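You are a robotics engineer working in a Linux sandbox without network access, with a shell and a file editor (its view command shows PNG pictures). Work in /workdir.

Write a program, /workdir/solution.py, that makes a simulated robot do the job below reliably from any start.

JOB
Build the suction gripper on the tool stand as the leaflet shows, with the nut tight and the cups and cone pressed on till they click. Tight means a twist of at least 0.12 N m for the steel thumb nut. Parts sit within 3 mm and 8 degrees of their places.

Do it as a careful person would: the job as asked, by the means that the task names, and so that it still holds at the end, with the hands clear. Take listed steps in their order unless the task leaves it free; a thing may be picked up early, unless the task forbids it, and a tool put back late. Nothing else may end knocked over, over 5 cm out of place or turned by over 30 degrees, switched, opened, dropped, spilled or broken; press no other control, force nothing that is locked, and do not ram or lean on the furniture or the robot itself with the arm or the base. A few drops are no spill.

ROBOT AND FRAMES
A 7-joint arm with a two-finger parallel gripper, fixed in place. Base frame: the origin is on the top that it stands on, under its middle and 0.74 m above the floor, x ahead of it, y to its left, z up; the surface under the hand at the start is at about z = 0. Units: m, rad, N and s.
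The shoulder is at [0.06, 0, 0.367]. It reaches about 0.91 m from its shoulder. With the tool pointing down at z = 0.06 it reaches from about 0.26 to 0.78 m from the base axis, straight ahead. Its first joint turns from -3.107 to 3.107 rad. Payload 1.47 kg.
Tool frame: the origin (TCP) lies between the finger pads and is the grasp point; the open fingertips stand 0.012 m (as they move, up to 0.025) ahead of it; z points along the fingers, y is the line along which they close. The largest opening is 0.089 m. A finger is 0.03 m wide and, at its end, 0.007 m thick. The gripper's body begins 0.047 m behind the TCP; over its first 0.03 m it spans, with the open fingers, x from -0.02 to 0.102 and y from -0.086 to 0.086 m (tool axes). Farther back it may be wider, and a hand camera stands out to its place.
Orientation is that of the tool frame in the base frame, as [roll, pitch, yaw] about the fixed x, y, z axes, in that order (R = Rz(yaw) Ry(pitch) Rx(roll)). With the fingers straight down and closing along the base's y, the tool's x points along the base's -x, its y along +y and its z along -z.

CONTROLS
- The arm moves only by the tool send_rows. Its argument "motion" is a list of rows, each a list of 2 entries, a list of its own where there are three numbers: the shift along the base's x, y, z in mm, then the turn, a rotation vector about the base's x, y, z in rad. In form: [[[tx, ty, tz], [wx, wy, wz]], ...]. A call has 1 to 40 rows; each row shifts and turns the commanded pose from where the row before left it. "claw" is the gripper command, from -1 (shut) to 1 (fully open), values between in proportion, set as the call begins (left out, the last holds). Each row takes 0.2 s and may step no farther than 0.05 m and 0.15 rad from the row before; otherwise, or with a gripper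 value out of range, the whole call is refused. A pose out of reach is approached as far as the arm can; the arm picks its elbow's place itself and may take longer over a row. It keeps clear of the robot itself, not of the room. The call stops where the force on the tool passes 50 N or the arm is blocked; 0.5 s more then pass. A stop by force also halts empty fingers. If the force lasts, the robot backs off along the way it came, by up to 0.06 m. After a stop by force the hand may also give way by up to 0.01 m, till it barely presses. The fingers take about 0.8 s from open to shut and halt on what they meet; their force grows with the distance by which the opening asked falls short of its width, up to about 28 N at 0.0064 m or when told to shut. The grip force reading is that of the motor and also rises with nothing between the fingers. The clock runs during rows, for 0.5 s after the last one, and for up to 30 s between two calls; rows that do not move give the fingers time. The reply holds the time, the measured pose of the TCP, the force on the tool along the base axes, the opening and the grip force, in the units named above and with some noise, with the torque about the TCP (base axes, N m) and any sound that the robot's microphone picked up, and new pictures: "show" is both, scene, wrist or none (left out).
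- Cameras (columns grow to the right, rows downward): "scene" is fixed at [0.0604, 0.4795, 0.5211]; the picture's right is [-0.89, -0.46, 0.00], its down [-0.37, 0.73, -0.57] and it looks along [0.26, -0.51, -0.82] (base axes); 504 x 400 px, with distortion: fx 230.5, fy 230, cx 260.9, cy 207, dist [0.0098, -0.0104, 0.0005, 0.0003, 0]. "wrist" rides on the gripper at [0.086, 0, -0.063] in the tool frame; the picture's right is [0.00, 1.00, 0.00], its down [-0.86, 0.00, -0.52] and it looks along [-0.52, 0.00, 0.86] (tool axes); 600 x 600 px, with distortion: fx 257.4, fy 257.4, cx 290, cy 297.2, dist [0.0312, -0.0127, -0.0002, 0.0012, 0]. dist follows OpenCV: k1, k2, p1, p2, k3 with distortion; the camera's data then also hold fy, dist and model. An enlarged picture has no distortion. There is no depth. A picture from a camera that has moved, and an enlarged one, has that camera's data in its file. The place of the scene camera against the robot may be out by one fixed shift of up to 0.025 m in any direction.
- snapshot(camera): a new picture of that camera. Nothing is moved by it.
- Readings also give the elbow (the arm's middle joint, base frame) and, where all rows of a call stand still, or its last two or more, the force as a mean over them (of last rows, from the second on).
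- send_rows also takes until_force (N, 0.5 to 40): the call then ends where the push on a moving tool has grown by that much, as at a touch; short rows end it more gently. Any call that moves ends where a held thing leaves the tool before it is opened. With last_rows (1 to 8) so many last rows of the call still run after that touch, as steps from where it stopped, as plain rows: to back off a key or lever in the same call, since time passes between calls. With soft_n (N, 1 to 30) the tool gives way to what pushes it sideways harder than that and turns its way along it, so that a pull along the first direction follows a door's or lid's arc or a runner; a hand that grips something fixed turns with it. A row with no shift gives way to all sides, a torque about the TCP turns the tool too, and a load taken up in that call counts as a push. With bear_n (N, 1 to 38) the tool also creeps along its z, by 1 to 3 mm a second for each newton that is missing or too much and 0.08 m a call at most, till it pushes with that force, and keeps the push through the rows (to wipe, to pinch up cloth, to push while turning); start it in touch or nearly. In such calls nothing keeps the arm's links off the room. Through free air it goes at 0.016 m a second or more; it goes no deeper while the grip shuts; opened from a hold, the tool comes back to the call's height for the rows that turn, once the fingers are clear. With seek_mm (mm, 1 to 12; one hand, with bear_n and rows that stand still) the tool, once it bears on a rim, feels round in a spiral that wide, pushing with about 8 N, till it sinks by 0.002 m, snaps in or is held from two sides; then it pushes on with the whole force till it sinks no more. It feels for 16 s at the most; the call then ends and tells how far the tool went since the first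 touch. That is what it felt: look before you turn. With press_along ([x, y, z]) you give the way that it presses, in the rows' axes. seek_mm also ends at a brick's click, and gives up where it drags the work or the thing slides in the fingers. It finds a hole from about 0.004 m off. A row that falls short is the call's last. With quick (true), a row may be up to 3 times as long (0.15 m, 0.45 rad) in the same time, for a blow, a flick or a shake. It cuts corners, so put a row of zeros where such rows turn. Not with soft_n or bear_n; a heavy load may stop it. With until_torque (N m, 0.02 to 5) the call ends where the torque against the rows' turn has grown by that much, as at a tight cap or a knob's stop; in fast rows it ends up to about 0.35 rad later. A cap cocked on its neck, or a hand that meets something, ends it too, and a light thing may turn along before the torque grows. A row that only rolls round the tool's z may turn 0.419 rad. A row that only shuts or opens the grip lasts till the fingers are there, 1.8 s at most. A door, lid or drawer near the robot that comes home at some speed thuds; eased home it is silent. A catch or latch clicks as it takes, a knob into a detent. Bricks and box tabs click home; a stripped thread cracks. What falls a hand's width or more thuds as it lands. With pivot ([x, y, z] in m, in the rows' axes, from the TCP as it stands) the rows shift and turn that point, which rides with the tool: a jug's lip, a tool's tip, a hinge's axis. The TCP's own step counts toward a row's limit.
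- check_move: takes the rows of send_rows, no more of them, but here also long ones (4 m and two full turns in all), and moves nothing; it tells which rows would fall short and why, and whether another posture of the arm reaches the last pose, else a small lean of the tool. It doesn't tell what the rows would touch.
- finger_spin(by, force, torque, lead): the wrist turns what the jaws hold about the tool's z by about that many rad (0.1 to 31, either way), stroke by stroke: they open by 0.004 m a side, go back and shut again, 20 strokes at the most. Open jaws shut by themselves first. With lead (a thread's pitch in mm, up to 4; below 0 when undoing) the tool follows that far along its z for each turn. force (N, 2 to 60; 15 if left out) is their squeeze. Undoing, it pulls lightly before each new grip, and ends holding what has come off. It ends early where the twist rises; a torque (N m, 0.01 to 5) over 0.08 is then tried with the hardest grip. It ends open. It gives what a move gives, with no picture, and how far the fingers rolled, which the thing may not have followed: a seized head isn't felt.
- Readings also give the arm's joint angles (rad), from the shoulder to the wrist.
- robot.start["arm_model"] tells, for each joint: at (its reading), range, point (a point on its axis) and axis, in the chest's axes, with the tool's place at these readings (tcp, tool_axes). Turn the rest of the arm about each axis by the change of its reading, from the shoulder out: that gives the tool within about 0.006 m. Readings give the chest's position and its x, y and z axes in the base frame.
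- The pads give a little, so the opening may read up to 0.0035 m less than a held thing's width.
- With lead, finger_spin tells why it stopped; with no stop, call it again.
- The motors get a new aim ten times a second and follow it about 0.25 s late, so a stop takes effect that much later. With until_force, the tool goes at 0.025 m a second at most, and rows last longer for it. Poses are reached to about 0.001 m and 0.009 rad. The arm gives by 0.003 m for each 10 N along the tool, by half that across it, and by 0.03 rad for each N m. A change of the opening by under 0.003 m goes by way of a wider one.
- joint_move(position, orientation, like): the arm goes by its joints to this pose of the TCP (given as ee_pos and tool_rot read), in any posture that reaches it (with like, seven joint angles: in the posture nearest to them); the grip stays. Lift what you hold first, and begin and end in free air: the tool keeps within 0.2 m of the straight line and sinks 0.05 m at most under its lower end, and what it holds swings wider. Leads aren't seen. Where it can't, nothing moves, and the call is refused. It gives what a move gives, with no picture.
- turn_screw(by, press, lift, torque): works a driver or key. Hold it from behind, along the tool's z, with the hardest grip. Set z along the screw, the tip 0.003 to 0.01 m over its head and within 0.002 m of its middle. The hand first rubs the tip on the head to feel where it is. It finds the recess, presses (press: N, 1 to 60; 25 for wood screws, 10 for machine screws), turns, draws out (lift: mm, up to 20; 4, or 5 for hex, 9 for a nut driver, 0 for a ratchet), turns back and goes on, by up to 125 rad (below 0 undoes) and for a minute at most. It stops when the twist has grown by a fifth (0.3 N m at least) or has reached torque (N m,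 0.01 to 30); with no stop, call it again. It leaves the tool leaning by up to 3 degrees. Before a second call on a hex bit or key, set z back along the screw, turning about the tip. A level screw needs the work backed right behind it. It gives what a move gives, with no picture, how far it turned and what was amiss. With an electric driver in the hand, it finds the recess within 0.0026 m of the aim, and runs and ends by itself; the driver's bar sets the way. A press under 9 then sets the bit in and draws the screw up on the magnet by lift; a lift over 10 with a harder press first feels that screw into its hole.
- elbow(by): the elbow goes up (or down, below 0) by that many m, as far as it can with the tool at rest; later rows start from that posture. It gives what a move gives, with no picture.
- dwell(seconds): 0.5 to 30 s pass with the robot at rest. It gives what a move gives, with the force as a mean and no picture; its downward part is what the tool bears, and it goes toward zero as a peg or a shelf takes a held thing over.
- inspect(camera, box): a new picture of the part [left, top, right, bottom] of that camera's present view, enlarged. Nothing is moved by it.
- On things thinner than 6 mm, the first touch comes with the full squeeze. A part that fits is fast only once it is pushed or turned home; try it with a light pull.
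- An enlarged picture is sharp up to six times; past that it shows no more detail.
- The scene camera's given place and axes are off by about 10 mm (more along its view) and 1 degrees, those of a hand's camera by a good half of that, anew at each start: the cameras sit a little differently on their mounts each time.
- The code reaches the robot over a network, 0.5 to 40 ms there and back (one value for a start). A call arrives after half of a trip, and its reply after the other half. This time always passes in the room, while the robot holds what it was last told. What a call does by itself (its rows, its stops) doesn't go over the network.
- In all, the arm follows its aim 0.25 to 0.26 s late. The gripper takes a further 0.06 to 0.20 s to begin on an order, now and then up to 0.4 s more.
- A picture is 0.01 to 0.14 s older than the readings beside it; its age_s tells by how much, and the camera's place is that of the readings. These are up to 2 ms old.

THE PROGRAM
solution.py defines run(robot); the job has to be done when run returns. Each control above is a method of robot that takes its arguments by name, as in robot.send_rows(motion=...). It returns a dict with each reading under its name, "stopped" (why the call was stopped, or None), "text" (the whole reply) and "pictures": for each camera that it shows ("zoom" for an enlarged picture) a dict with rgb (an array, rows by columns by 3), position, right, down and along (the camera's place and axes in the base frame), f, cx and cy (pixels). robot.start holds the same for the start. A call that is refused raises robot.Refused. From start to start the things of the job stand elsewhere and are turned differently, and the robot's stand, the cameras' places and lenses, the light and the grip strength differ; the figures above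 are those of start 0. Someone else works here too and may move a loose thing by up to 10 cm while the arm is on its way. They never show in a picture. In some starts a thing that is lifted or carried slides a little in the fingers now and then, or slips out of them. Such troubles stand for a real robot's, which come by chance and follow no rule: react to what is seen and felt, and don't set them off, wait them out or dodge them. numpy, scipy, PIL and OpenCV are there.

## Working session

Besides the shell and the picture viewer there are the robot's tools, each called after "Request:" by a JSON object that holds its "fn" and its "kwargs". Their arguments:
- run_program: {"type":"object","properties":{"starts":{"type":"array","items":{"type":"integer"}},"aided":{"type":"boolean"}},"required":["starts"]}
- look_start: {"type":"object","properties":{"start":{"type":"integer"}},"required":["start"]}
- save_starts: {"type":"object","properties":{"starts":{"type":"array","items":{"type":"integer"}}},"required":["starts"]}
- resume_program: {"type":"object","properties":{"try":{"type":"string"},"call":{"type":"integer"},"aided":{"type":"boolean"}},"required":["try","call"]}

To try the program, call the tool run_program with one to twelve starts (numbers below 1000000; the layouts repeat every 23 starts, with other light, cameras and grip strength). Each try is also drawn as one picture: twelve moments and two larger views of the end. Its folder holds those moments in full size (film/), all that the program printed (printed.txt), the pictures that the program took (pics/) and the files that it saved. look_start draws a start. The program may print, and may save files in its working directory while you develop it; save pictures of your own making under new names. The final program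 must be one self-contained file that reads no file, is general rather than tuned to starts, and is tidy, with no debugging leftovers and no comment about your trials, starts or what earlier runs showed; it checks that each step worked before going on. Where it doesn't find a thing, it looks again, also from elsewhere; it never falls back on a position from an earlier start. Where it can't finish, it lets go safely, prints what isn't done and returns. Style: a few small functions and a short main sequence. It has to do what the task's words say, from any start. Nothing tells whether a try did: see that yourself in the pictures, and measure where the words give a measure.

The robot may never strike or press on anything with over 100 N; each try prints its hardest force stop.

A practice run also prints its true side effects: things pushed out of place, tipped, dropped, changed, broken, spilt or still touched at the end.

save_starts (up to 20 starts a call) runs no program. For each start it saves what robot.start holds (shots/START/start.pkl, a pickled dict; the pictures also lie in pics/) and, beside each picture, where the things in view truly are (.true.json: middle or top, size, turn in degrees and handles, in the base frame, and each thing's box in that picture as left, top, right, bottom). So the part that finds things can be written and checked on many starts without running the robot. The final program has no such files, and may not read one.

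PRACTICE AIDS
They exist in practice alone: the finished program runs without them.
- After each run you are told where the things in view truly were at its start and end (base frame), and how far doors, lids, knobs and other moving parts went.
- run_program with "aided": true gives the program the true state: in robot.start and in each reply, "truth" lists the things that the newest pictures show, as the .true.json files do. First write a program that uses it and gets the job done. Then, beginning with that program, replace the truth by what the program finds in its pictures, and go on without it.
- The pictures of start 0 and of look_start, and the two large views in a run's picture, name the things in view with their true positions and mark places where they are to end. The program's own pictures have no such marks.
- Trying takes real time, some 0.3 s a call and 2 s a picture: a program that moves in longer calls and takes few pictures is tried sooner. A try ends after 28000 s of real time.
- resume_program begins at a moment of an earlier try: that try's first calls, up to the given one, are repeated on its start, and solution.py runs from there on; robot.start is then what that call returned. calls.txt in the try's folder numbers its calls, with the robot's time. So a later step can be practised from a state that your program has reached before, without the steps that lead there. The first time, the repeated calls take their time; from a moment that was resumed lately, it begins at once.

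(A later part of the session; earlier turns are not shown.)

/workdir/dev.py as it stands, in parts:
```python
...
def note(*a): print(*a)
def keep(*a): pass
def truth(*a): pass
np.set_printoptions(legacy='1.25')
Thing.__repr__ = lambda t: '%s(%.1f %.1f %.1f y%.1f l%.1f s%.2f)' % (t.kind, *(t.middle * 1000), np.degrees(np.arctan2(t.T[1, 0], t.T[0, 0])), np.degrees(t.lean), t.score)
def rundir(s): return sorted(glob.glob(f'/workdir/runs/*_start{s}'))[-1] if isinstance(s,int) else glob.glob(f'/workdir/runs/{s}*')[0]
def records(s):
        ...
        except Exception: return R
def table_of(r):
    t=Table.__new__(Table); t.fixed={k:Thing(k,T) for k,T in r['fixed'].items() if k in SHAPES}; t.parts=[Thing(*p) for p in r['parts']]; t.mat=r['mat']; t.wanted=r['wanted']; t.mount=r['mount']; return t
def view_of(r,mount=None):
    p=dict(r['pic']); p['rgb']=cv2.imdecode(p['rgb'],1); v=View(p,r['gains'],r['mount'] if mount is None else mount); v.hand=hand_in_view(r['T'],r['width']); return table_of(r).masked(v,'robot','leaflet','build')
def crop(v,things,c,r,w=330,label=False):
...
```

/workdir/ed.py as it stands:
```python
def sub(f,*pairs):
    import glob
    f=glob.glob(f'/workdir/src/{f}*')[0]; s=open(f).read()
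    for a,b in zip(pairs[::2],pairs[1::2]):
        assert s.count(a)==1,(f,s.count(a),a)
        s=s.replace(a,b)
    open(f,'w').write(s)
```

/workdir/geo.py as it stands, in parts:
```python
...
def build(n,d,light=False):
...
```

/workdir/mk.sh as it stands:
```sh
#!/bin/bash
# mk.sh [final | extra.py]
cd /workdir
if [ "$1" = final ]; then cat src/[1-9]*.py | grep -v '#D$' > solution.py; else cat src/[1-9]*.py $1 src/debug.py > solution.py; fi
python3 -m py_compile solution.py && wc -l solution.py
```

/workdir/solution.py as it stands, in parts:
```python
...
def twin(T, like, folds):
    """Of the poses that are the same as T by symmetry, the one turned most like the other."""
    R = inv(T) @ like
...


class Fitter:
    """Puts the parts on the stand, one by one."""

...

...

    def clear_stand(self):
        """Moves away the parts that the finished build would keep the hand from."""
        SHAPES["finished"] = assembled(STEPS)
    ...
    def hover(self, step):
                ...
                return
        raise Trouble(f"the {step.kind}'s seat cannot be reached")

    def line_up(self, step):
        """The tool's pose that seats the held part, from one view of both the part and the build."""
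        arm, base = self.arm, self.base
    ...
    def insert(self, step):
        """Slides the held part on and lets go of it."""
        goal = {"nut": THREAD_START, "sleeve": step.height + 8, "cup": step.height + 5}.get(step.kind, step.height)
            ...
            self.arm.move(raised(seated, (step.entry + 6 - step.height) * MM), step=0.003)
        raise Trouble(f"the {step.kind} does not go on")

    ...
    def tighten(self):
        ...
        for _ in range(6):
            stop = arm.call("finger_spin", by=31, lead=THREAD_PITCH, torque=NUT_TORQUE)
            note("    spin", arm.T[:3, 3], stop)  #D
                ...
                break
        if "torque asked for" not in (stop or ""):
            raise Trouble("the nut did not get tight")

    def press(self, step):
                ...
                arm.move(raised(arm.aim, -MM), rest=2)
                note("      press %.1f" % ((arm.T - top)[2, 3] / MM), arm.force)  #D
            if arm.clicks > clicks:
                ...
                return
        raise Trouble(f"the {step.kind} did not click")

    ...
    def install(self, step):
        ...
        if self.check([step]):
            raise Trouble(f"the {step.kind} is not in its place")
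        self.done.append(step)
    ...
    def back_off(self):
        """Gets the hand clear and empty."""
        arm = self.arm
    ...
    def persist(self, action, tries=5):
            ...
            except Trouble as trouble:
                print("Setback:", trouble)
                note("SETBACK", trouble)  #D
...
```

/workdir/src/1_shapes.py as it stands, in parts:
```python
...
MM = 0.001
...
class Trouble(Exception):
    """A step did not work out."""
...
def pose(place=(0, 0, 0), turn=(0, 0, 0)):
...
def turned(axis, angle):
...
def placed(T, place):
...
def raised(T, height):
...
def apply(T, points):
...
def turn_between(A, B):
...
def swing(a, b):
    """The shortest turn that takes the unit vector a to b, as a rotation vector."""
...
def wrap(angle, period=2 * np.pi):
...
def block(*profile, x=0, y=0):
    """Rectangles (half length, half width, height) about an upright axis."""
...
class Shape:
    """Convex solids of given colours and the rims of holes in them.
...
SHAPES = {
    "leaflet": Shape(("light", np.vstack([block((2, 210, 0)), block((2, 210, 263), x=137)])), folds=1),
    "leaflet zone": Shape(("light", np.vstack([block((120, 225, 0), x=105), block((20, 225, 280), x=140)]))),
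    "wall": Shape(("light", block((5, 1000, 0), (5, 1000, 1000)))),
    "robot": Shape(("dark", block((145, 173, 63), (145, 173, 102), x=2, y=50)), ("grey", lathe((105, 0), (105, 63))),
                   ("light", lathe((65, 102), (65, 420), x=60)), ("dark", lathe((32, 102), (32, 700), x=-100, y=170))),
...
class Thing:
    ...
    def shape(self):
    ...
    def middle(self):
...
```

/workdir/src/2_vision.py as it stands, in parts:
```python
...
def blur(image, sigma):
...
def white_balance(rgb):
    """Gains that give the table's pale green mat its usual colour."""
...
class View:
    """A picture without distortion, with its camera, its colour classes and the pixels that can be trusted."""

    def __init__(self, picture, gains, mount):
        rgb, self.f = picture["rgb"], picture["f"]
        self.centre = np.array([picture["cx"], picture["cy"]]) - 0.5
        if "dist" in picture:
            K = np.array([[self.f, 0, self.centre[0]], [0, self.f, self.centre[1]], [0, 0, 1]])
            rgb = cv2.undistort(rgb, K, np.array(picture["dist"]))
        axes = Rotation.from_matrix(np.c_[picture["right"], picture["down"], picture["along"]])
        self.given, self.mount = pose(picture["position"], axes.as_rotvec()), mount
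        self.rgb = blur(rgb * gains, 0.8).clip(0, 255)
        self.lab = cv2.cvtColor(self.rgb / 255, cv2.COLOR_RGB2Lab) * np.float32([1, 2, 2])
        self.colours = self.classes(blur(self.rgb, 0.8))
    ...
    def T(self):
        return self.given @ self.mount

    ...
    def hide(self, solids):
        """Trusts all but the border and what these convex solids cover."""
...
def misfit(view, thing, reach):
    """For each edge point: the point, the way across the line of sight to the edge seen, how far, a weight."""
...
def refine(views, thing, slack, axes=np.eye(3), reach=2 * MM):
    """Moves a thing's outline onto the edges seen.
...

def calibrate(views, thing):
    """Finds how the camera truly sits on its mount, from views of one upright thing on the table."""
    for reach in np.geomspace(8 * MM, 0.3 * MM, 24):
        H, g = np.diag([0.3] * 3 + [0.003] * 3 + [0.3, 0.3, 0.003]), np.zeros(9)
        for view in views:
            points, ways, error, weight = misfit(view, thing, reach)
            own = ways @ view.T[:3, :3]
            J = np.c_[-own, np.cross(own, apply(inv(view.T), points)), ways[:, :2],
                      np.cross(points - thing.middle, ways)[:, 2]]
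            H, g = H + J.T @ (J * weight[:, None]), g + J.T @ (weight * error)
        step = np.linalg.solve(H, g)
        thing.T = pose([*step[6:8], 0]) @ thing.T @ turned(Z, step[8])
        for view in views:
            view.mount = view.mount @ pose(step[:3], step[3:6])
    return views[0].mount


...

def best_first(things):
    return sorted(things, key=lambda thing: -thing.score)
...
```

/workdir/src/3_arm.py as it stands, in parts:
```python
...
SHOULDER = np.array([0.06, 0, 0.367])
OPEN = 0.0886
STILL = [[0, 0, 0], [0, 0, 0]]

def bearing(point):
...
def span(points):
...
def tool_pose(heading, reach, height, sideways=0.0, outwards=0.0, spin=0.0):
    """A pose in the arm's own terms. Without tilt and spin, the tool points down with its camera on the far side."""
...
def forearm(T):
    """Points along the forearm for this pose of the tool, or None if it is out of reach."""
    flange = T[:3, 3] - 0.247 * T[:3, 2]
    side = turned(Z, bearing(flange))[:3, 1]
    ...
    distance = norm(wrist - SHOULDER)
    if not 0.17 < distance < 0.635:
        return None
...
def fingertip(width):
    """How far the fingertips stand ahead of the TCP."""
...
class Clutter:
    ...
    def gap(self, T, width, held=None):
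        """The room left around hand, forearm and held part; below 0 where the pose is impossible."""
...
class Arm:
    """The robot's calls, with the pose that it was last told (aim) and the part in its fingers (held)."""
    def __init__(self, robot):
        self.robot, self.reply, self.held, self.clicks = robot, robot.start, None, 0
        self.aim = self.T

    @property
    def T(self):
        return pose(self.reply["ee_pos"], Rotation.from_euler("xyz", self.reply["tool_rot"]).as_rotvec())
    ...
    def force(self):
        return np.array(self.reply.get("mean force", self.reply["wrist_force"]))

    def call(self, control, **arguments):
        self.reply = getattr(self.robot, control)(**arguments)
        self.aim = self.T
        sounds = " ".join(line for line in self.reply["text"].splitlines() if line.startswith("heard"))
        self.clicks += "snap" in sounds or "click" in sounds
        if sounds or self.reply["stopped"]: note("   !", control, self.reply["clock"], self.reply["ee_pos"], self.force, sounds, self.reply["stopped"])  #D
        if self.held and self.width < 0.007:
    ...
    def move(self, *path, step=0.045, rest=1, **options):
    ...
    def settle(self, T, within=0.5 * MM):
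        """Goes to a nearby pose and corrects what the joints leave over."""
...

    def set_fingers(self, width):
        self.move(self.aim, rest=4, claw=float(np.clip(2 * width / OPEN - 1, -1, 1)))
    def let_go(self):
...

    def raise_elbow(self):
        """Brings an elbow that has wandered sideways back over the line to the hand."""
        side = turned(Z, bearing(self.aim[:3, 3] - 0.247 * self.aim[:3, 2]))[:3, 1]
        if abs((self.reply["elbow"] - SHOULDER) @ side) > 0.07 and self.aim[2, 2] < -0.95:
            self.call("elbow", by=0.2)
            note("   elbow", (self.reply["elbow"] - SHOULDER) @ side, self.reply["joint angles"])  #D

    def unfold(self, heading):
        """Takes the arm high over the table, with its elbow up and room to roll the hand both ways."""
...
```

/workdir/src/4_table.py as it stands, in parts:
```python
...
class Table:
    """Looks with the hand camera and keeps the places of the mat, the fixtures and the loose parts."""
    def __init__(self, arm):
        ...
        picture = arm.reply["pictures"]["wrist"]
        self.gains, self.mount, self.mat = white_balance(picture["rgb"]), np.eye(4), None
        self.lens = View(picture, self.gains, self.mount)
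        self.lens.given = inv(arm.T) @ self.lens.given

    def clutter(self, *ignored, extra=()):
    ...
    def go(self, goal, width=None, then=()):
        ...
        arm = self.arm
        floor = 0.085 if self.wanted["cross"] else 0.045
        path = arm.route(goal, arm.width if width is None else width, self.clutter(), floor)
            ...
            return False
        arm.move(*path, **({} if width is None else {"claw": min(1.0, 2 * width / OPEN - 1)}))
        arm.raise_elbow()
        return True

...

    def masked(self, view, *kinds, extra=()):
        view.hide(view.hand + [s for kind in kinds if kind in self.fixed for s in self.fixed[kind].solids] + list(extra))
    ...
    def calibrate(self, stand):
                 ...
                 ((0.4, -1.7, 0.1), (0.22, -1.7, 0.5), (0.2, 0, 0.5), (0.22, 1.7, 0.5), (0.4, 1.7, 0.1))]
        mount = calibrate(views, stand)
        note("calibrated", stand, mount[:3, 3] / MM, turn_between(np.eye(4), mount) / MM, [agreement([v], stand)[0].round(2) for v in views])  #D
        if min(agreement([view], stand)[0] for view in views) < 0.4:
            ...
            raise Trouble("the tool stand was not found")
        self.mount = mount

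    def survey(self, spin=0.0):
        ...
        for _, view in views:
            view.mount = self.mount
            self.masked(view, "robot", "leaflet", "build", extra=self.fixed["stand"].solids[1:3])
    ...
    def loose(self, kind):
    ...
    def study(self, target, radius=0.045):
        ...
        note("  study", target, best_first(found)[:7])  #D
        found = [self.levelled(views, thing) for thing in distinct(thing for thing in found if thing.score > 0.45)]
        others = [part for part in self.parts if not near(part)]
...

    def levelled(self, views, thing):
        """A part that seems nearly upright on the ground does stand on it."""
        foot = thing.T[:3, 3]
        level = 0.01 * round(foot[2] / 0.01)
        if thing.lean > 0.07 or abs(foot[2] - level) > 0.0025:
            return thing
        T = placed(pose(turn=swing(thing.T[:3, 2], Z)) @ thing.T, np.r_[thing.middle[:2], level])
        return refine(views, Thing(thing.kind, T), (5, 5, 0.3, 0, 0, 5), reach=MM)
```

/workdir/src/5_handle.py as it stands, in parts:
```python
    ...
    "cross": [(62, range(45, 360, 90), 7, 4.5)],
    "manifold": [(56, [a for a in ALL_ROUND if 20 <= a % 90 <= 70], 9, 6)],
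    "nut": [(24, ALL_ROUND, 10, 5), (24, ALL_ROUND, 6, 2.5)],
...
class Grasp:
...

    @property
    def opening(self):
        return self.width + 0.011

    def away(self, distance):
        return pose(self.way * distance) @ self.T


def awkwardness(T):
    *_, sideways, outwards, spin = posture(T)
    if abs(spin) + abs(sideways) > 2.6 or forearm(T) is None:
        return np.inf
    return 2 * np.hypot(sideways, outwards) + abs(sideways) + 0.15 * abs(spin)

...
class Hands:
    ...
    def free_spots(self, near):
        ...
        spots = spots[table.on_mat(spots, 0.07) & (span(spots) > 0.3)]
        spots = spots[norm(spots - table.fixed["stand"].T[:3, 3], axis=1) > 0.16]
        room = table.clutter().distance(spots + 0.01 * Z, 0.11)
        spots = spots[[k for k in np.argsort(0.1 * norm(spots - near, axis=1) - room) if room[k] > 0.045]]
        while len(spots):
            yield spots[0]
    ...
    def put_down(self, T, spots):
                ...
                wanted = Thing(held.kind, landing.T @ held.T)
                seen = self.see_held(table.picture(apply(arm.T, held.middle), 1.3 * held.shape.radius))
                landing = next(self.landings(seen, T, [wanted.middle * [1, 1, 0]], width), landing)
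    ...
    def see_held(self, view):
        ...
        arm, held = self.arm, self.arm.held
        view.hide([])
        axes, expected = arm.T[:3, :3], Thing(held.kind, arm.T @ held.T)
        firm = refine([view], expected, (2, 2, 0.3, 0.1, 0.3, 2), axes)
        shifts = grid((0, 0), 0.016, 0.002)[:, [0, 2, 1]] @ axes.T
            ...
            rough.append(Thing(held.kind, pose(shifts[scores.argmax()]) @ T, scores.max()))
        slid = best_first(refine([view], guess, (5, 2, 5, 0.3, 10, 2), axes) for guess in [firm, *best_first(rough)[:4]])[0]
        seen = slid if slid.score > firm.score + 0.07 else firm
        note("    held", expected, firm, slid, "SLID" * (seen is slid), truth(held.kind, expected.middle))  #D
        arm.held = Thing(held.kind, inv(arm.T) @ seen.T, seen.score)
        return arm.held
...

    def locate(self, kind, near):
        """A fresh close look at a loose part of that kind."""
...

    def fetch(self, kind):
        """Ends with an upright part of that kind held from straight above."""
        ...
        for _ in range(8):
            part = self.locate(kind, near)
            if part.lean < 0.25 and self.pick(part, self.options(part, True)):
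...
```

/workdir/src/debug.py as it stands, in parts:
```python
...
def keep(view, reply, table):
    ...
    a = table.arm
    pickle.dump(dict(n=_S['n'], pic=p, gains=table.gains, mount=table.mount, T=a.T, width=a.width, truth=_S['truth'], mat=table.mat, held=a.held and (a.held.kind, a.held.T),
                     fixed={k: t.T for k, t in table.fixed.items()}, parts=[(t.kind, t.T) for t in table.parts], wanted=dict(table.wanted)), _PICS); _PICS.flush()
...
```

View /workdir/view/a.png

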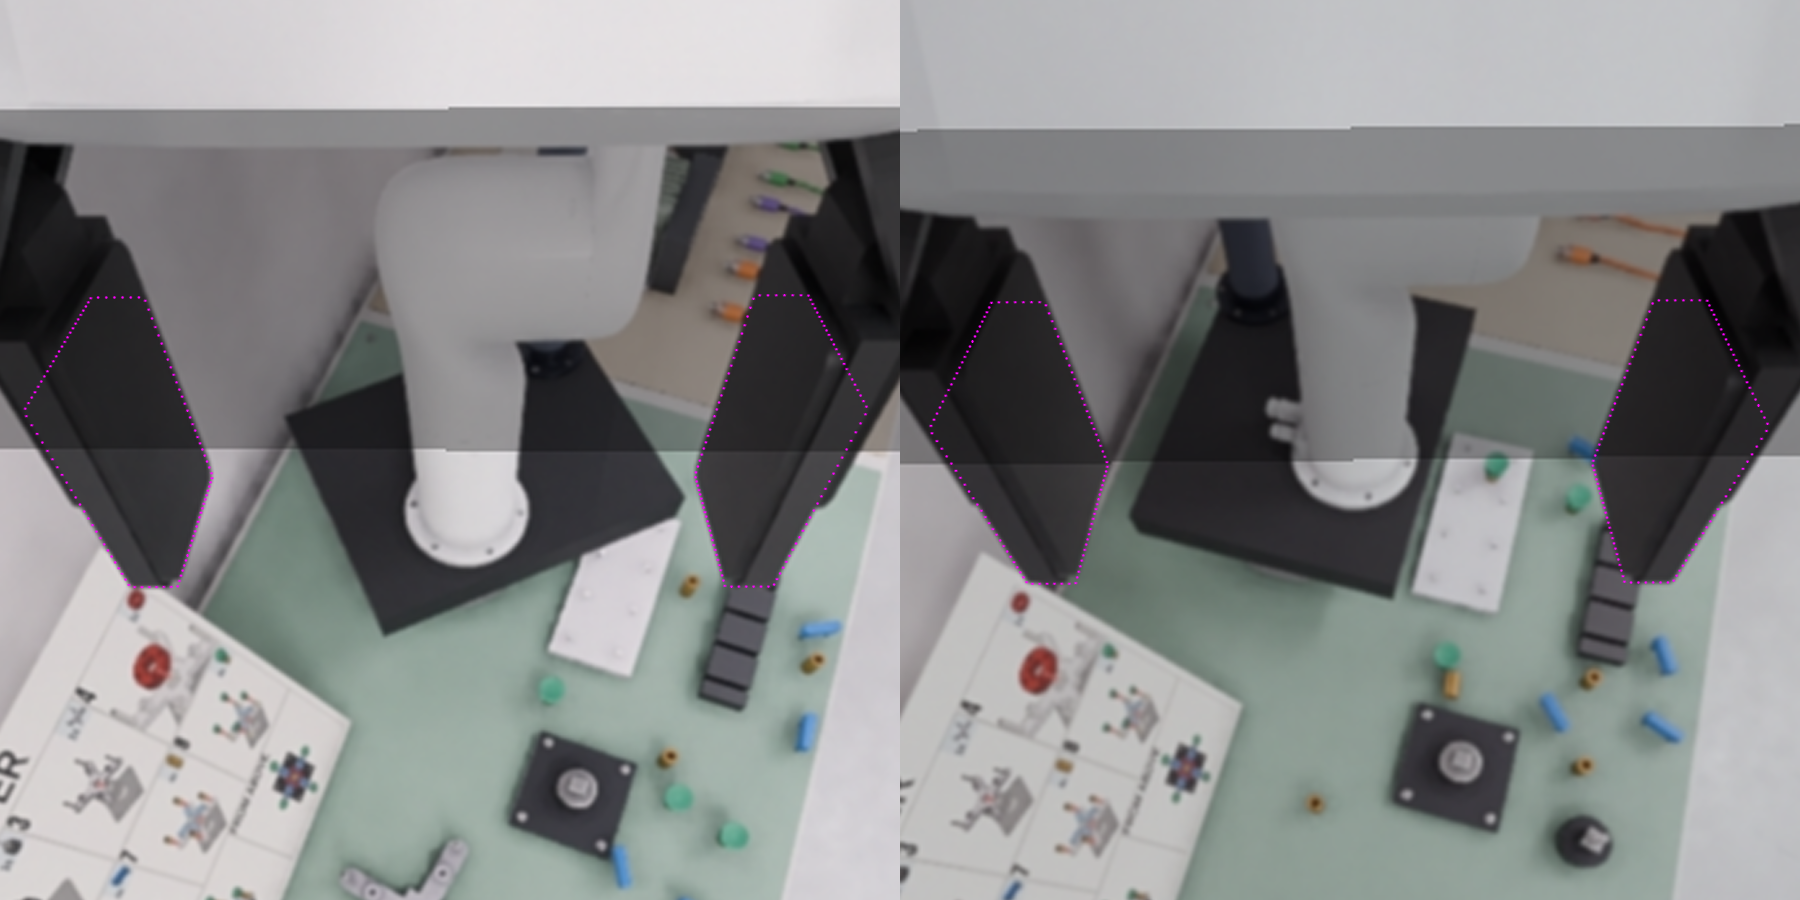

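```bash
cd /workdir && cp -r src src_v1 && cat > t1.py <<'E'
from ed import sub
sub('1',
'''    "wall": Shape(''','''    "open fingers": Shape(*[("dark", block((14.25, 3.9, -20), (14.25, 3.9, 10.1), x=1, y=y)) for y in (-48.8, 48.8)]),
    "wall": Shape(''')
sub('2',
'''    def __init__(self, picture, gains, mount):''','''    def __init__(self, picture, gains, tool, mount):''',
'''        rgb, self.f = picture["rgb"], picture["f"]
        self.centre = np.array([picture["cx"], picture["cy"]]) - 0.5
        if "dist" in picture:
            K = np.array([[self.f, 0, self.centre[0]], [0, self.f, self.centre[1]], [0, 0, 1]])
            rgb = cv2.undistort(rgb, K, np.array(picture["dist"]))
        axes = Rotation.from_matrix(np.c_[picture["right"], picture["down"], picture["along"]])
        self.given, self.mount = pose(picture["position"], axes.as_rotvec()), mount
        self.rgb = blur(rgb * gains, 0.8).clip(0, 255)
''','''        self.f, self.centre = picture["f"], np.array([picture["cx"], picture["cy"]]) - 0.5
        self.tool, self.mount = tool, mount
        self.rgb = blur(picture["rgb"] * gains, 0.8).clip(0, 255)
''',
'self.given @ self.mount','self.tool @ self.mount',
'''def calibrate(views, thing):
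    """Finds how the camera truly sits on its mount, from views of one upright thing on the table."""
    for reach in np.geomspace(8 * MM, 0.3 * MM, 24):
        H, g = np.diag([0.3] * 3 + [0.003] * 3 + [0.3, 0.3, 0.003]), np.zeros(9)
        for view in views:
            points, ways, error, weight = misfit(view, thing, reach)
            own = ways @ view.T[:3, :3]
            J = np.c_[-own, np.cross(own, apply(inv(view.T), points)), ways[:, :2],
                      np.cross(points - thing.middle, ways)[:, 2]]
            H, g = H + J.T @ (J * weight[:, None]), g + J.T @ (weight * error)
        step = np.linalg.solve(H, g)
        thing.T = pose([*step[6:8], 0]) @ thing.T @ turned(Z, step[8])
        for view in views:
            view.mount = view.mount @ pose(step[:3], step[3:6])
    return views[0].mount
''','''def calibrate(views, stand, finger_view):
    """Finds how the camera truly sits on the tool, from views of the stand and one of the open fingers."""
    fingers = Thing("open fingers", finger_view.tool)
    for reach in np.geomspace(8 * MM, 0.3 * MM, 30):
        H, g = np.diag([0.3] * 3 + [0.003] * 3 + [0.3] * 3 + [0.003]), np.zeros(10)
        for view, thing in [(view, stand) for view in views] + [(finger_view, fingers)] * bool(reach < 2.5 * MM):
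            points, ways, error, weight = misfit(view, thing, reach)
            own, free = ways @ view.T[:3, :3], (1, 1, 0, 1) if thing is stand else (0, 0, 1, 0)
            J = np.c_[-own, np.cross(own, apply(inv(view.T), points)),
                      np.c_[ways, np.cross(points - thing.middle, ways)[:, 2]] * free]
            H, g = H + J.T @ (J * weight[:, None]), g + J.T @ (weight * error)
        step = np.linalg.solve(H, g)
        stand.T, fingers.T = pose([*step[6:8], 0]) @ stand.T @ turned(Z, step[9]), raised(fingers.T, step[8])
        for view in [*views, finger_view]:
            view.mount = view.mount @ pose(step[:3], step[3:6])
    return finger_view.mount
''')
sub('3',
'if not 0.17 < distance < 0.635:','if not 0.17 < distance < 0.635 or span(flange) < 0.2:',
'''        self.aim = self.T

    @property
    def T(self):''','''        self.aim, self.zero = self.T, np.zeros(3)

    @property
    def T(self):''',
'''self.reply["wrist_force"]))''','''self.reply["wrist_force"])) - self.zero''',
'''        self.reply = getattr(self.robot, control)(**arguments)
''','''        try:
            self.reply = getattr(self.robot, control)(**arguments)
        except self.robot.Refused as refusal:
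            raise Trouble(f"{control} was refused: {refusal}") from refusal
''',
'''    def set_fingers(self, width):''','''    def tare(self):
        self.move(self.aim, rest=6)
        self.zero = self.zero + self.force
        note("    tare", self.zero, list(self.reply))  #D

    def set_fingers(self, width):''',
'''    def raise_elbow(self):
        """Brings an elbow that has wandered sideways back over the line to the hand."""
        side = turned(Z, bearing(self.aim[:3, 3] - 0.247 * self.aim[:3, 2]))[:3, 1]
        if abs((self.reply["elbow"] - SHOULDER) @ side) > 0.07 and self.aim[2, 2] < -0.95:
            self.call("elbow", by=0.2)
            note("   elbow", (self.reply["elbow"] - SHOULDER) @ side, self.reply["joint angles"])  #D
''','''    @property
    def sway(self):
        """How far the elbow has wandered from over the line to the hand."""
        side = turned(Z, bearing(apply(self.aim, FLANGE)))[:3, 1]
        return abs((self.reply["elbow"] - SHOULDER) @ side)

    def travel(self, path, **options):
        for leg in np.array_split(path, len(path) // 24 + 1):
            self.move(*leg, **options)
            if self.sway > 0.07 and self.aim[2, 2] < -0.8:
                self.call("elbow", by=0.2)
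                note("   elbow", self.sway, self.reply["joint angles"])  #D
''',
'flange = T[:3, 3] - 0.247 * T[:3, 2]','flange = apply(T, FLANGE)',
'OPEN = 0.0886\n','FLANGE = -0.247 * Z\nOPEN = 0.0886\n')
sub('4',
'''        self.gains, self.mount, self.mat = white_balance(picture["rgb"]), np.eye(4), None
        self.lens = View(picture, self.gains, self.mount)
        self.lens.given = inv(arm.T) @ self.lens.given
''','''        axes = Rotation.from_matrix(np.c_[picture["right"], picture["down"], picture["along"]])
        self.gains, self.mat = white_balance(picture["rgb"]), None
        self.lens = View(picture, self.gains, np.eye(4), inv(arm.T) @ pose(picture["position"], axes.as_rotvec()))
''',
'''        floor = 0.085''','''        if abs(arm.reply["joint angles"][2]) > 1.6 or arm.sway > 0.22:
            note("   UNFOLD", arm.sway, arm.reply["joint angles"])  #D
            arm.unfold(bearing(arm.T[:3, 3]))
        floor = 0.085''',
'''        arm.move(*path, **({} if width is None else {"claw": min(1.0, 2 * width / OPEN - 1)}))
        arm.raise_elbow()
''','''        arm.travel(path, **({} if width is None else {"claw": min(1.0, 2 * width / OPEN - 1)}))
''',
'self.gains, self.mount)\n        view.hand','self.gains, self.arm.T, self.lens.mount)\n        view.hand',
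'''        mount = calibrate(views, stand)
        note("calibrated", stand, mount[:3, 3] / MM, turn_between(np.eye(4), mount) / MM,''','''        mount = calibrate(views, stand, self.bare_picture(self.arm.T[:3, 3], 0.075))
        note("calibrated", stand, (mount - self.lens.mount)[:3, 3] / MM, turn_between(self.lens.mount, mount) / MM,''',
'        self.mount = mount\n','        self.lens.mount = mount\n',
'view.mount = self.mount','view.mount = self.lens.mount',
'''    def masked(self,''','''    def bare_picture(self, target, radius):
        view = self.picture(target, radius)
        view.hide([])
        return view

    def masked(self,''',
'''        found = [self.levelled(views, thing)''','''        found = [levelled(views, thing)''',
'''
    def levelled(self, views, thing):
        """A part that seems nearly upright on the ground does stand on it."""
        foot = thing.T[:3, 3]
        level = 0.01 * round(foot[2] / 0.01)
        if thing.lean > 0.07 or abs(foot[2] - level) > 0.0025:
            return thing
        T = placed(pose(turn=swing(thing.T[:3, 2], Z)) @ thing.T, np.r_[thing.middle[:2], level])
        return refine(views, Thing(thing.kind, T), (5, 5, 0.3, 0, 0, 5), reach=MM)
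''','''
    def refresh(self, part):
        """The part as a close look shows it now, or None if it has gone from its place."""
        found = [other for other in self.study(part.middle) if other.kind == part.kind]
        if not found:
            self.look_around(part.middle)
        return min(found, key=lambda other: norm(other.middle - part.middle), default=None)

    def locate(self, kind, near):
        """A loose part of that kind, freshly seen."""
        for spin in (None, None, None, 0.8, None, -0.8, None):
            if spin is not None and not self.loose(kind):
                self.survey(spin)
            part = min(self.loose(kind), key=lambda part: part.lean + norm(part.middle - near), default=None)
            part = part and self.refresh(part)
            if part:
                return part
        raise Trouble(f"no {kind} was found")
''')
sub('2','''def best_first(things):''','''def levelled(views, thing):
    """A part that seems nearly upright on the ground does stand on it."""
    foot = thing.T[:3, 3]
    level = 0.01 * round(foot[2] / 0.01)
    if thing.lean > 0.07 or abs(foot[2] - level) > 0.0025 or level > 0.01:
        return thing
    T = placed(pose(turn=swing(thing.T[:3, 2], Z)) @ thing.T, np.r_[thing.middle[:2], level])
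    return refine(views, Thing(thing.kind, T), (5, 5, 0.3, 0, 0, 5), reach=MM)


def best_first(things):''')
s=open('src/5_handle.py').read()
a=s.index('    def locate(self'); b=s.index('    def fetch(self')
open('src/5_handle.py','w').write(s[:a]+s[b:])
sub('5',
'part = self.locate(kind, near)','part = self.table.locate(kind, near)',
'''        spots = spots[norm(spots - table.fixed["stand"].T[:3, 3], axis=1) > 0.16]
        room = table.clutter().distance(spots + 0.01 * Z, 0.11)
        spots = spots[[k for k in np.argsort(0.1 * norm(spots - near, axis=1) - room) if room[k] > 0.045]]
''','''        from_stand = norm(spots - table.fixed["stand"].T[:3, 3], axis=1)
        room = table.clutter().distance(spots + 0.01 * Z, 0.09)
        cost = 0.05 * norm(spots - near, axis=1) + 0.1 * from_stand + 0.1 * abs(span(spots) - 0.47) - room
        spots = spots[[k for k in np.argsort(cost) if room[k] > 0.045 and from_stand[k] > 0.16]]
''',
'''seen = self.see_held(table.picture(apply(arm.T, held.middle), 1.3 * held.shape.radius))''','''seen = self.see_held(table.picture(apply(arm.T, held.middle), held.shape.radius + 0.02))''',
'''        view.hide([])
        axes, expected''','''        view.hide(view.hand[:10:5] if held.kind == "cup" else [])
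        roll = 3 if held.kind == "cup" else 0.2
        axes, expected''',
'(2, 2, 0.3, 0.1, 0.3, 2), axes)','(2, 1, 0.3, roll, 0.3, 2), axes)',
'(5, 2, 5, 0.3, 10, 2), axes)','(5, 1, 5, roll, 10, 2), axes)',
'''        note("    held", expected, firm, slid, "SLID" * (seen is slid), truth(held.kind, expected.middle))  #D
''','''        note("    held", expected, "firm", off(firm, expected, axes), "slid", off(slid, expected, axes), "SLID" * (seen is slid), "true", off(None, expected, axes))  #D
''')
sub('debug',"mount=table.mount","mount=table.lens.mount, build=SHAPES.get('build') and SHAPES['build'].pieces",
'Thing.__repr__','''def off(t, e, axes):
    if t is None:
        c = truth(e.kind, e.middle)
        return c and norm(c[0] - e.middle) < .02 and '[%.1f %.1f %.1f] tilt %d' % (*((c[0] - e.middle) @ axes / MM), c[2])
    return '[%.1f %.1f %.1f | %.1f %.1f %.1f] %.2f' % (*((t.middle - e.middle) @ axes / MM), *np.degrees(turn_between(e.T, t.T) @ axes), t.score)
Thing.__repr__''')
E
python3 t1.py
python3 - <<'E'
s=open('/workdir/dev.py').read()
s=s.replace("t.mount=r['mount']; return t","return t").replace("def table_of(r):\n","def table_of(r):\n    if r.get('build') and len(r['build'])!=len(getattr(SHAPES.get('build'),'pieces',())): SHAPES['build']=Shape(*r['build'])\n")
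s=s.replace("View(p,r['gains'],r['mount']","View(p,r['gains'],r['T'],r['mount']")
s=s.replace("def truth(*a): pass\n","def truth(*a): pass\ndef off(t,e,axes):\n    return t and '[%.1f %.1f %.1f | %.1f %.1f %.1f] %.2f' % (*((t.middle - e.middle) @ axes / MM), *np.degrees(turn_between(e.T, t.T) @ axes), t.score)\n")
open('/workdir/dev.py','w').write(s)
E
cat > src/6_job.py <<'E'
# ---------------------------------------------------------------- the assembly

@dataclass(eq=False)
class Step:
    """A part's way onto the stand: the heights (mm) at which it meets its seat, is let go and ends."""
    kind: str
    entry: float
    release: float
    height: float
    push: float
    radius: float = 0
    side: int = 0

    @property
    def T(self):
        return turned(Z, self.side * np.pi / 2) @ pose([self.radius * MM, 0, self.height * MM])

    def at(self, seated, height):
        return raised(seated, (height - self.height) * MM)


# The build only rests on the stand's peg, so the ends of the cross bear very little push (N).
SIDES = 0, 2, 1, 3
STEPS = [Step("adapter", 45, 34, 34, 6), Step("cross", 78, 56, 56, 6), Step("manifold", 78, 66, 66, 6),
         Step("nut", 105, 87, 79, 4),
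         *[Step("bridge", 79, 68, 68, 4, 36, side) for side in SIDES],
         *[Step("sleeve", 106, 74, 66, 1.2, 79, side) for side in SIDES],
         *[Step("cup", 106, 99, 94, 1.2, 79, side) for side in SIDES],
         Step("cone", 105, 94.5, 94.5, 7)]
THREAD_PITCH, NUT_TORQUE = 1.25, 0.2


def assembled(steps):
    return Shape(*[(colour, apply(step.T, points)) for step in steps for colour, points in SHAPES[step.kind].pieces])


def twin(T, like, folds):
    """Of the poses that are the same as T by symmetry, the one turned most like the other."""
    R = inv(T) @ like
    yaw = np.arctan2(R[1, 0] - R[0, 1], R[0, 0] + R[1, 1])
    return T @ turned(Z, yaw - (wrap(yaw, 2 * np.pi / folds) if folds else 0))


class Fitter:
    """Puts the parts on the stand, one by one."""

    def __init__(self, arm, table):
        self.arm, self.table, self.hands = arm, table, Hands(arm, table)
        self.begun, self.fastened, self.done = set(), set(), []

    @property
    def base(self):
        return self.table.fixed.get("build", self.table.fixed["stand"])

    def clear_stand(self):
        """Moves away the parts that the finished build would keep the hand from."""
        SHAPES["finished"] = assembled(STEPS)
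        finished = Thing("finished", self.base.T)

        def covered(part):
            distance = norm((part.middle - finished.middle)[:2])
            return part.kind not in ("adapter", "cross") and distance < 0.15 and (
                distance < 0.085 or part.lean > 0.25 or not any(self.hands.options(part, True, [finished])))
        for _ in range(12):
            parts = list(filter(covered, self.table.parts))
            if not parts:
                return
            note("CLEAR", parts)  #D
            part = self.table.refresh(max(parts, key=lambda part: norm(part.middle - finished.middle)))
            if part:
                self.hands.make_way(part)

    def hover(self, step):
        """Carries the held part to over its seat, clear of the posts."""
        arm, seat = self.arm, self.base.T @ step.T
        for spin in (0, 0.8, -0.8, 1.6, -1.6):
            like = tool_pose(bearing(seat[:3, 3]), 0, 0, spin=spin) @ arm.held.T
            T = twin(seat, like, arm.held.shape.folds) @ inv(arm.held.T)
            if self.table.go(step.at(T, 120 if self.done else 65), then=[T]):
                return
        raise Trouble(f"the {step.kind}'s seat cannot be reached")

    def line_up(self, step):
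        """The tool's pose that seats the held part, from one view of both the part and the build."""
        arm, base = self.arm, self.base
        view = self.table.picture((2 * apply(arm.T, arm.held.middle) + base.middle) / 3, 0.075)
        held = self.hands.see_held(view)
        part = Thing(held.kind, arm.T @ held.T)
        seen = refine([self.table.masked(view, extra=part.solids)], base, (2, 2, 0.3, 0, 0, 1.5))
        note("    base", base, off(seen, base, arm.T[:3, :3]))  #D
        return twin((seen if seen.score > 0.3 else base).T @ step.T, part.T, held.shape.folds) @ inv(held.T)

    def feel_down(self, step, seated):
        """Lowers the part in small steps, giving way sideways, till it bears. Tells whether it went on."""
        arm, stalls, clicks = self.arm, 0, self.arm.clicks
        arm.tare()
        for _ in range(45):
            height = step.height + (arm.T[2, 3] - seated[2, 3]) / MM
            bears = arm.force[2] > step.push
            stalls += bears
            note("      %.1f" % height, ((arm.T - seated)[:2, 3] / MM).round(1), arm.force.round(1))  #D
            if arm.clicks > clicks:
                self.fastened.add(step)
                return True
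            if height < step.release + (1.5 if bears else -1) or stalls > 5:
                break
            sideways = arm.force * [1, 1, 0]
            shift = sideways / max(norm(sideways), 0.5 * step.push) * 0.4 * (norm(sideways) > 0.6)
            shift[2] = 0.4 if bears else -1.2 if height > step.entry - 4 or arm.force[2] > step.push / 2 else -3
            shift[2] = max(shift[2], min(-1, step.release - height))
            arm.move(pose(shift * MM) @ arm.aim, rest=3)
        return height < step.entry - 5

    def insert(self, step):
        """Slides the held part on and lets go of it."""
        arm = self.arm
        self.begun.add(step)
        self.hover(step)
        seated = self.line_up(step)
        arm.move(placed(seated, np.r_[seated[:2, 3], arm.aim[2, 3]]))
        arm.move(step.at(seated, step.entry + 7), step=0.005, until_force=5)
        for aside in (0, 0, 1.5, -1.5):
            seated = self.line_up(step) @ pose(X * aside * MM)
            arm.settle(step.at(seated, step.entry + 2))
            if self.feel_down(step, seated):
                arm.let_go()
                return
            arm.move(placed(arm.aim, np.r_[arm.aim[:2, 3], step.at(seated, step.entry + 7)[2, 3]]), step=0.003)
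        raise Trouble(f"the {step.kind} does not go on")

    def reach_over(self, step, height, width):
        """Brings the upright tool onto a seat's axis, with its fingertips at that height (mm)."""
        arm, point = self.arm, step.at(self.base.T @ step.T, height)[:3, 3] + Z * fingertip(width)
        if norm((arm.aim[:3, 3] - point)[:2]) > 0.012 or arm.aim[2, 2] > -0.98:
            if not self.table.go(placed(tool_pose(bearing(point), 0, 0), point + 0.04 * Z), width):
                raise Trouble(f"the {step.kind} cannot be reached")
        arm.move(raised(arm.aim, max(0, point[2] - arm.aim[2, 3])), step=0.01)
        arm.settle(placed(pose(turn=swing(arm.aim[:3, 2], -Z)) @ arm.aim, point))

    def tighten(self, step, height):
        """Spins the nut down its thread, from that height (mm), till the twist rises."""
        self.reach_over(step, height + 5, 0.033)
        for _ in range(6):
            stop = self.arm.call("finger_spin", by=31, lead=THREAD_PITCH, torque=NUT_TORQUE)
            note("    spin", self.arm.T[:3, 3], stop)  #D
            if stop:
                break
        if "torque asked for" not in (stop or ""):
            raise Trouble("the nut did not get tight")

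    def press(self, step, height):
        """Pushes a part down from that height (mm) with the shut fingertips, till it clicks."""
        arm, clicks, size = self.arm, self.arm.clicks, SHAPES[step.kind].corners[:, 2].max() / MM
        self.reach_over(step, height + size + 10, 0)
        arm.set_fingers(0)
        for most in (step.push + 2.5, step.push + 4):
            self.reach_over(step, height + size + 2, 0)
            arm.tare()
            for _ in range(int(height - step.height) + 14):
                if arm.clicks == clicks and arm.force[2] < most:
                    arm.move(raised(arm.aim, -MM), rest=2)
                    note("      press %.1f" % ((arm.T[2, 3] - fingertip(0)) / MM - size), arm.force.round(1))  #D
            arm.move(raised(arm.aim, 0.01), step=0.002)
            if arm.clicks > clicks:
                return
        raise Trouble(f"the {step.kind} did not click")

    def view_build(self):
        """Two views of the build, which also renew its pose."""
        table, base = self.table, self.base
        views = [table.masked(table.look(apply(base.T, Z * 0.08), 0.105, 0.26, spin)) for spin in table.sides()]
        seen = refine(views, base, (2, 2, 0.3, 0, 0, 2))
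        note("  build", base, off(seen, base, np.eye(3)))  #D
        if seen.score > 0.3:
            base.T = raised(seen.T, -seen.T[2, 3])
        return views

    def sight(self, step, views):
        """The step's part if it is seen on or over its seat, else None."""
        seat = self.base.T @ step.T
        found = [refine(views, Thing(step.kind, step.at(seat, height)), (3, 3, 3, 3, 3, 5))
                 for height in np.arange(step.height, step.entry + 2, 3.5)]
        note("  sight", step.kind, [off(part, Thing(step.kind, seat), np.eye(3)) for part in found[:1] + best_first(found)[:1]], off(None, Thing(step.kind, seat), np.eye(3)))  #D
        return next((part for part in best_first(found) if part.score > 0.35), None)

    def is_seated(self, step, part):
        due = Thing(step.kind, self.base.T @ step.T)
        return part is not None and norm(part.middle - due.middle) < 0.0025 and part.lean < 0.1

    def install(self, step):
        """Does what is left of a step, and checks it."""
        note("STEP", step)  #D
        arm, table = self.arm, self.table
        fasten = {"nut": self.tighten, "cup": self.press, "cone": self.press}.get(step.kind)
        part = self.sight(step, self.view_build()) if step in self.begun else None
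        if not self.is_seated(step, part):
            self.fastened.discard(step)
            if not part or not fasten or part.lean > 0.1:
                self.hands.retake(part) if part else self.hands.fetch(step.kind)
                self.insert(step)
                part = None
        if fasten and step not in self.fastened:
            fasten(step, part.T[2, 3] / MM if part else step.release)
            self.fastened.add(step)
        arm.move(raised(arm.aim, 0.05), step=0.012)
        if not self.is_seated(step, self.sight(step, self.view_build())):
            raise Trouble(f"the {step.kind} is not in its place")
        self.done.append(step)
        table.wanted[step.kind] -= 1
        SHAPES["build"], table.fixed["build"] = assembled(self.done), Thing("build", self.base.T)

    def back_off(self):
        """Gets the hand clear and empty."""
        arm = self.arm
        with suppress(Trouble):
            arm.move(pose(-0.05 * arm.aim[:3, 2]) @ arm.aim, step=0.012)
            if arm.held:
                self.hands.put_down(arm.T @ arm.held.T, self.hands.free_spots(arm.T[:3, 3]))

    def persist(self, action, *arguments, tries=5):
        for _ in range(tries):
            try:
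                action(*arguments)
                return True
            except Trouble as trouble:
                print("Setback:", trouble)
                note("SETBACK", trouble)  #D
                self.back_off()
        return False


def run(robot):
    arm = Arm(robot)
    table = Table(arm)
    fitter = Fitter(arm, table)
    if fitter.persist(table.overview) and fitter.persist(table.survey):
        fitter.persist(fitter.clear_stand)
        for step in STEPS:
            if not fitter.persist(fitter.install, step, tries=3):
                break
    fitter.back_off()
    note("DONE", len(fitter.done))  #D
E
cat > t1.py <<'E'
from ed import sub
sub('5','''    def make_way(self, part):''','''    def retake(self, part):
        """Lifts a part that sits badly off the build."""
        clutter = self.table.clutter()
        self.table.parts.append(part)
        options = (Grasp(0, grasp.T, grasp.width, Z) for grasp in grasps(part, True))
        if not self.pick(part, (grasp for grasp in options if clutter.gap(grasp.T, grasp.opening) > MM)):
            raise Trouble(f"the {part.kind} sits badly and cannot be gripped")

    def make_way(self, part):''')
E
python3 t1.py; ./mk.sh
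```

```text
1445 solution.py
```

Request:
{"fn": "run_program", "kwargs": {"starts": [3,1,5,17], "aided": true}}

```text
start 3: the program ran to its end; ended at 1619 s after 1109 calls; force stops 0; side effects: none; picture: runs/017_start3/film.png
truly, at the start (base frame, m): wrist adapter middle [0.573, -0.138, 0.036], turned 162.0 degrees; gripper cross middle [0.408, -0.214, 0.025], turned 36.0 degrees; vacuum manifold middle [0.675, -0.093, 0.007], turned -79.0 degrees; filter sleeve middle [0.338, 0.295, 0.013], turned -43.0 degrees; air bridge middle [0.448, -0.006, 0.014], turned 162.0 degrees; filter sleeve middle [0.197, 0.219, 0.013], turned 102.0 degrees; air bridge middle [0.52, 0.04, 0.014], turned 30.0 degrees; filter sleeve middle [0.367, 0.094, 0.013], turned 45.0 degrees; air bridge middle [0.308, 0.322, 0.014], turned 74.0 degrees; filter sleeve middle [0.178, 0.329, 0.013], turned 52.0 degrees; air bridge middle [0.404, 0.242, 0.014], turned -43.0 degrees; steel thumb nut middle [0.567, 0.011, 0.007], turned 8.0 degrees; centring cone middle [0.635, -0.29, 0.014], turned -137.0 degrees; suction cup middle [0.25, 0.014, 0.015], turned 118.0 degrees; suction cup middle [0.081, 0.335, 0.015], turned -154.0 degrees; suction cup middle [0.468, 0.11, 0.015], turned 57.0 degrees
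truly, at the end (base frame, m): wrist adapter middle [0.359, -0.012, 0.07], turned 133.0 degrees; gripper cross middle [0.359, -0.012, 0.081], turned 43.0 degrees; vacuum manifold middle [0.359, -0.012, 0.073], turned -47.0 degrees; filter sleeve middle [0.306, 0.046, 0.079], turned -123.0 degrees; air bridge middle [0.333, -0.037, 0.082], turned -137.0 degrees; filter sleeve middle [0.301, -0.066, 0.079], turned 46.0 degrees; air bridge middle [0.385, 0.012, 0.082], turned 42.0 degrees; filter sleeve middle [0.417, 0.041, 0.079], turned 52.0 degrees; air bridge middle [0.383, -0.039, 0.082], turned -47.0 degrees; filter sleeve middle [0.412, -0.07, 0.079], turned -28.0 degrees; air bridge middle [0.335, 0.014, 0.082], turned -48.0 degrees; steel thumb nut middle [0.359, -0.012, 0.086], turned -4.0 degrees; centring cone middle [0.359, -0.012, 0.108], turned -109.0 degrees; suction cup middle [0.301, -0.066, 0.108], turned 96.0 degrees; suction cup middle [0.413, -0.07, 0.108], turned 112.0 degrees; suction cup middle [0.417, 0.041, 0.108], turned 47.0 degrees
Setback: the fingers missed the nut

start 1: the program ran to its end; ended at 1751 s after 1184 calls; force stops 0; side effects: none; picture: runs/017_start1/film.png
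truly, at the start (base frame, m): wrist adapter middle [0.382, -0.302, 0.036], turned 163.0 degrees; gripper cross middle [0.198, -0.534, 0.025], turned 47.0 degrees; vacuum manifold middle [0.421, -0.472, 0.007], turned 67.0 degrees; filter sleeve middle [0.117, -0.34, 0.013], turned -24.0 degrees; air bridge middle [0.327, -0.183, 0.014], turned 132.0 degrees; filter sleeve middle [0.366, -0.23, 0.013], turned 151.0 degrees; air bridge middle [0.437, -0.168, 0.014], turned 158.0 degrees; filter sleeve middle [0.358, -0.136, 0.013], turned 133.0 degrees; air bridge middle [0.301, 0.137, 0.014], turned 159.0 degrees; filter sleeve middle [0.22, -0.18, 0.008], turned -173.0 degrees; air bridge middle [0.427, -0.09, 0.014], turned 119.0 degrees; steel thumb nut middle [0.382, -0.581, 0.007], turned -56.0 degrees; centring cone middle [0.403, -0.689, 0.014], turned -105.0 degrees; suction cup middle [0.368, 0.147, 0.015], turned -119.0 degrees; suction cup middle [0.206, -0.156, 0.015], turned -87.0 degrees; suction cup middle [0.204, 0.078, 0.025], turned 40.0 degrees
truly, at the end (base frame, m): wrist adapter middle [0.245, -0.263, 0.07], turned 180.0 degrees; gripper cross middle [0.245, -0.263, 0.081], turned 89.0 degrees; vacuum manifold middle [0.245, -0.263, 0.073], turned 89.0 degrees; filter sleeve middle [0.324, -0.265, 0.079], turned 10.0 degrees; air bridge middle [0.281, -0.264, 0.082], turned 178.0 degrees; filter sleeve middle [0.166, -0.261, 0.079], turned 124.0 degrees; air bridge middle [0.209, -0.262, 0.082], turned 179.0 degrees; filter sleeve middle [0.247, -0.184, 0.079], turned 154.0 degrees; air bridge middle [0.245, -0.299, 0.082], turned 88.0 degrees; filter sleeve middle [0.243, -0.342, 0.079], turned -129.0 degrees; air bridge middle [0.246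, -0.227, 0.082], turned 89.0 degrees; steel thumb nut middle [0.245, -0.263, 0.086], turned -54.0 degrees; centring cone middle [0.245, -0.263, 0.108], turned -158.0 degrees; suction cup middle [0.243, -0.342, 0.108], turned 154.0 degrees; suction cup middle [0.324, -0.265, 0.108], turned -54.0 degrees; suction cup middle [0.247, -0.184, 0.108], turned -33.0 degrees

start 5: the program ran to its end; ended at 1686 s after 1133 calls; force stops 2, the hardest at 57 N; side effects: grip cup is still touched; grip cup is still touched; picture: runs/017_start5/film.png
truly, at the start (base frame, m): wrist adapter middle [0.482, -0.102, 0.036], turned 114.0 degrees; gripper cross middle [0.562, -0.256, 0.025], turned -36.0 degrees; vacuum manifold middle [0.402, -0.201, 0.007], turned 125.0 degrees; filter sleeve middle [0.21, -0.027, 0.013], turned -145.0 degrees; air bridge middle [0.213, 0.201, 0.014], turned 139.0 degrees; filter sleeve middle [0.325, 0.107, 0.013], turned 162.0 degrees; air bridge middle [0.065, 0.269, 0.014], turned 69.0 degrees; filter sleeve middle [0.3, -0.185, 0.013], turned 124.0 degrees; air bridge middle [0.437, 0.117, 0.014], turned 130.0 degrees; filter sleeve middle [0.29, 0.356, 0.013], turned -76.0 degrees; air bridge middle [0.419, 0.207, 0.014], turned -72.0 degrees; steel thumb nut middle [0.701, -0.319, 0.007], turned -77.0 degrees; centring cone middle [0.734, -0.277, 0.014], turned 24.0 degrees; suction cup middle [0.408, -0.085, 0.015], turned -32.0 degrees; suction cup middle [0.307, -0.119, 0.015], turned -91.0 degrees; suction cup middle [0.271, -0.08, 0.015], turned -149.0 degrees
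truly, at the end (base frame, m): wrist adapter middle [0.359, -0.012, 0.07], turned 135.0 degrees; gripper cross middle [0.359, -0.012, 0.081], turned -44.0 degrees; vacuum manifold middle [0.359, -0.012, 0.073], turned 136.0 degrees; filter sleeve middle [0.304, -0.069, 0.079], turned -137.0 degrees; air bridge middle [0.333, 0.013, 0.082], turned 135.0 degrees; filter sleeve middle [0.414, 0.045, 0.079], turned 147.0 degrees; air bridge middle [0.385, -0.037, 0.082], turned -43.0 degrees; filter sleeve middle [0.302, 0.043, 0.079], turned 175.0 degrees; air bridge middle [0.334, -0.038, 0.082], turned -134.0 degrees; filter sleeve middle [0.416, -0.067, 0.079], turned -143.0 degrees; air bridge middle [0.384, 0.014, 0.082], turned -134.0 degrees; steel thumb nut middle [0.359, -0.012, 0.086], turned -53.0 degrees; centring cone middle [0.734, -0.277, 0.014], turned 24.0 degrees; suction cup middle [0.538, -0.037, 0.014], turned -18.0 degrees; suction cup middle [0.304, -0.069, 0.108], turned -73.0 degrees; suction cup middle [0.521, -0.062, 0.031], turned -35.0 degrees
Setback: the part slipped out of the fingers
Setback: the cup's seat cannot be reached
Setback: the cup's seat cannot be reached

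start 17: the program ran to its end; ended at 1108 s after 677 calls; force stops 0; side effects: none; picture: runs/017_start17/film.png
truly, at the start (base frame, m): wrist adapter middle [0.083, -0.327, 0.036], turned -179.0 degrees; gripper cross middle [0.189, -0.618, 0.025], turned 93.0 degrees; vacuum manifold middle [0.38, -0.466, 0.007], turned 68.0 degrees; filter sleeve middle [0.427, 0.02, 0.013], turned 179.0 degrees; air bridge middle [0.354, 0.045, 0.014], turned -25.0 degrees; filter sleeve middle [0.117, -0.177, 0.013], turned -103.0 degrees; air bridge middle [0.234, -0.22, 0.014], turned -12.0 degrees; filter sleeve middle [0.351, -0.211, 0.013], turned -21.0 degrees; air bridge middle [0.402, -0.218, 0.014], turned -8.0 degrees; filter sleeve middle [0.361, -0.271, 0.013], turned 26.0 degrees; air bridge middle [0.453, -0.304, 0.014], turned -81.0 degrees; steel thumb nut middle [0.373, -0.36, 0.007], turned 41.0 degrees; centring cone middle [0.283, -0.46, 0.014], turned -91.0 degrees; suction cup middle [0.42, -0.079, 0.015], turned -1.0 degrees; suction cup middle [0.159, -0.312, 0.015], turned 122.0 degrees; suction cup middle [0.287, -0.288, 0.025], turned -111.0 degrees
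truly, at the end (base frame, m): wrist adapter middle [0.245, -0.313, 0.07], turned 180.0 degrees; gripper cross middle [0.245, -0.312, 0.081], turned 90.0 degrees; vacuum manifold middle [0.245, -0.312, 0.073], turned 90.0 degrees; filter sleeve middle [0.427, 0.02, 0.013], turned 179.0 degrees; air bridge middle [0.381, -0.433, 0.021], turned -116.0 degrees; filter sleeve middle [0.117, -0.177, 0.013], turned -103.0 degrees; air bridge middle [0.281, -0.313, 0.082], turned -2.0 degrees; filter sleeve middle [0.351, -0.211, 0.013], turned -21.0 degrees; air bridge middle [0.209, -0.312, 0.082], turned -2.0 degrees; filter sleeve middle [0.361, -0.271, 0.013], turned 26.0 degrees; air bridge middle [0.246, -0.276, 0.082], turned -90.0 degrees; steel thumb nut middle [0.245, -0.313, 0.086], turned 36.0 degrees; centring cone middle [0.283, -0.46, 0.014], turned -91.0 degrees; suction cup middle [0.42, -0.079, 0.015], turned -1.0 degrees; suction cup middle [0.1, -0.521, 0.015], turned 110.0 degrees; suction cup middle [0.221, -0.48, 0.015], turned -179.0 degrees
Setback: no bridge was found
Setback: no bridge was found
Setback: no bridge was found
```

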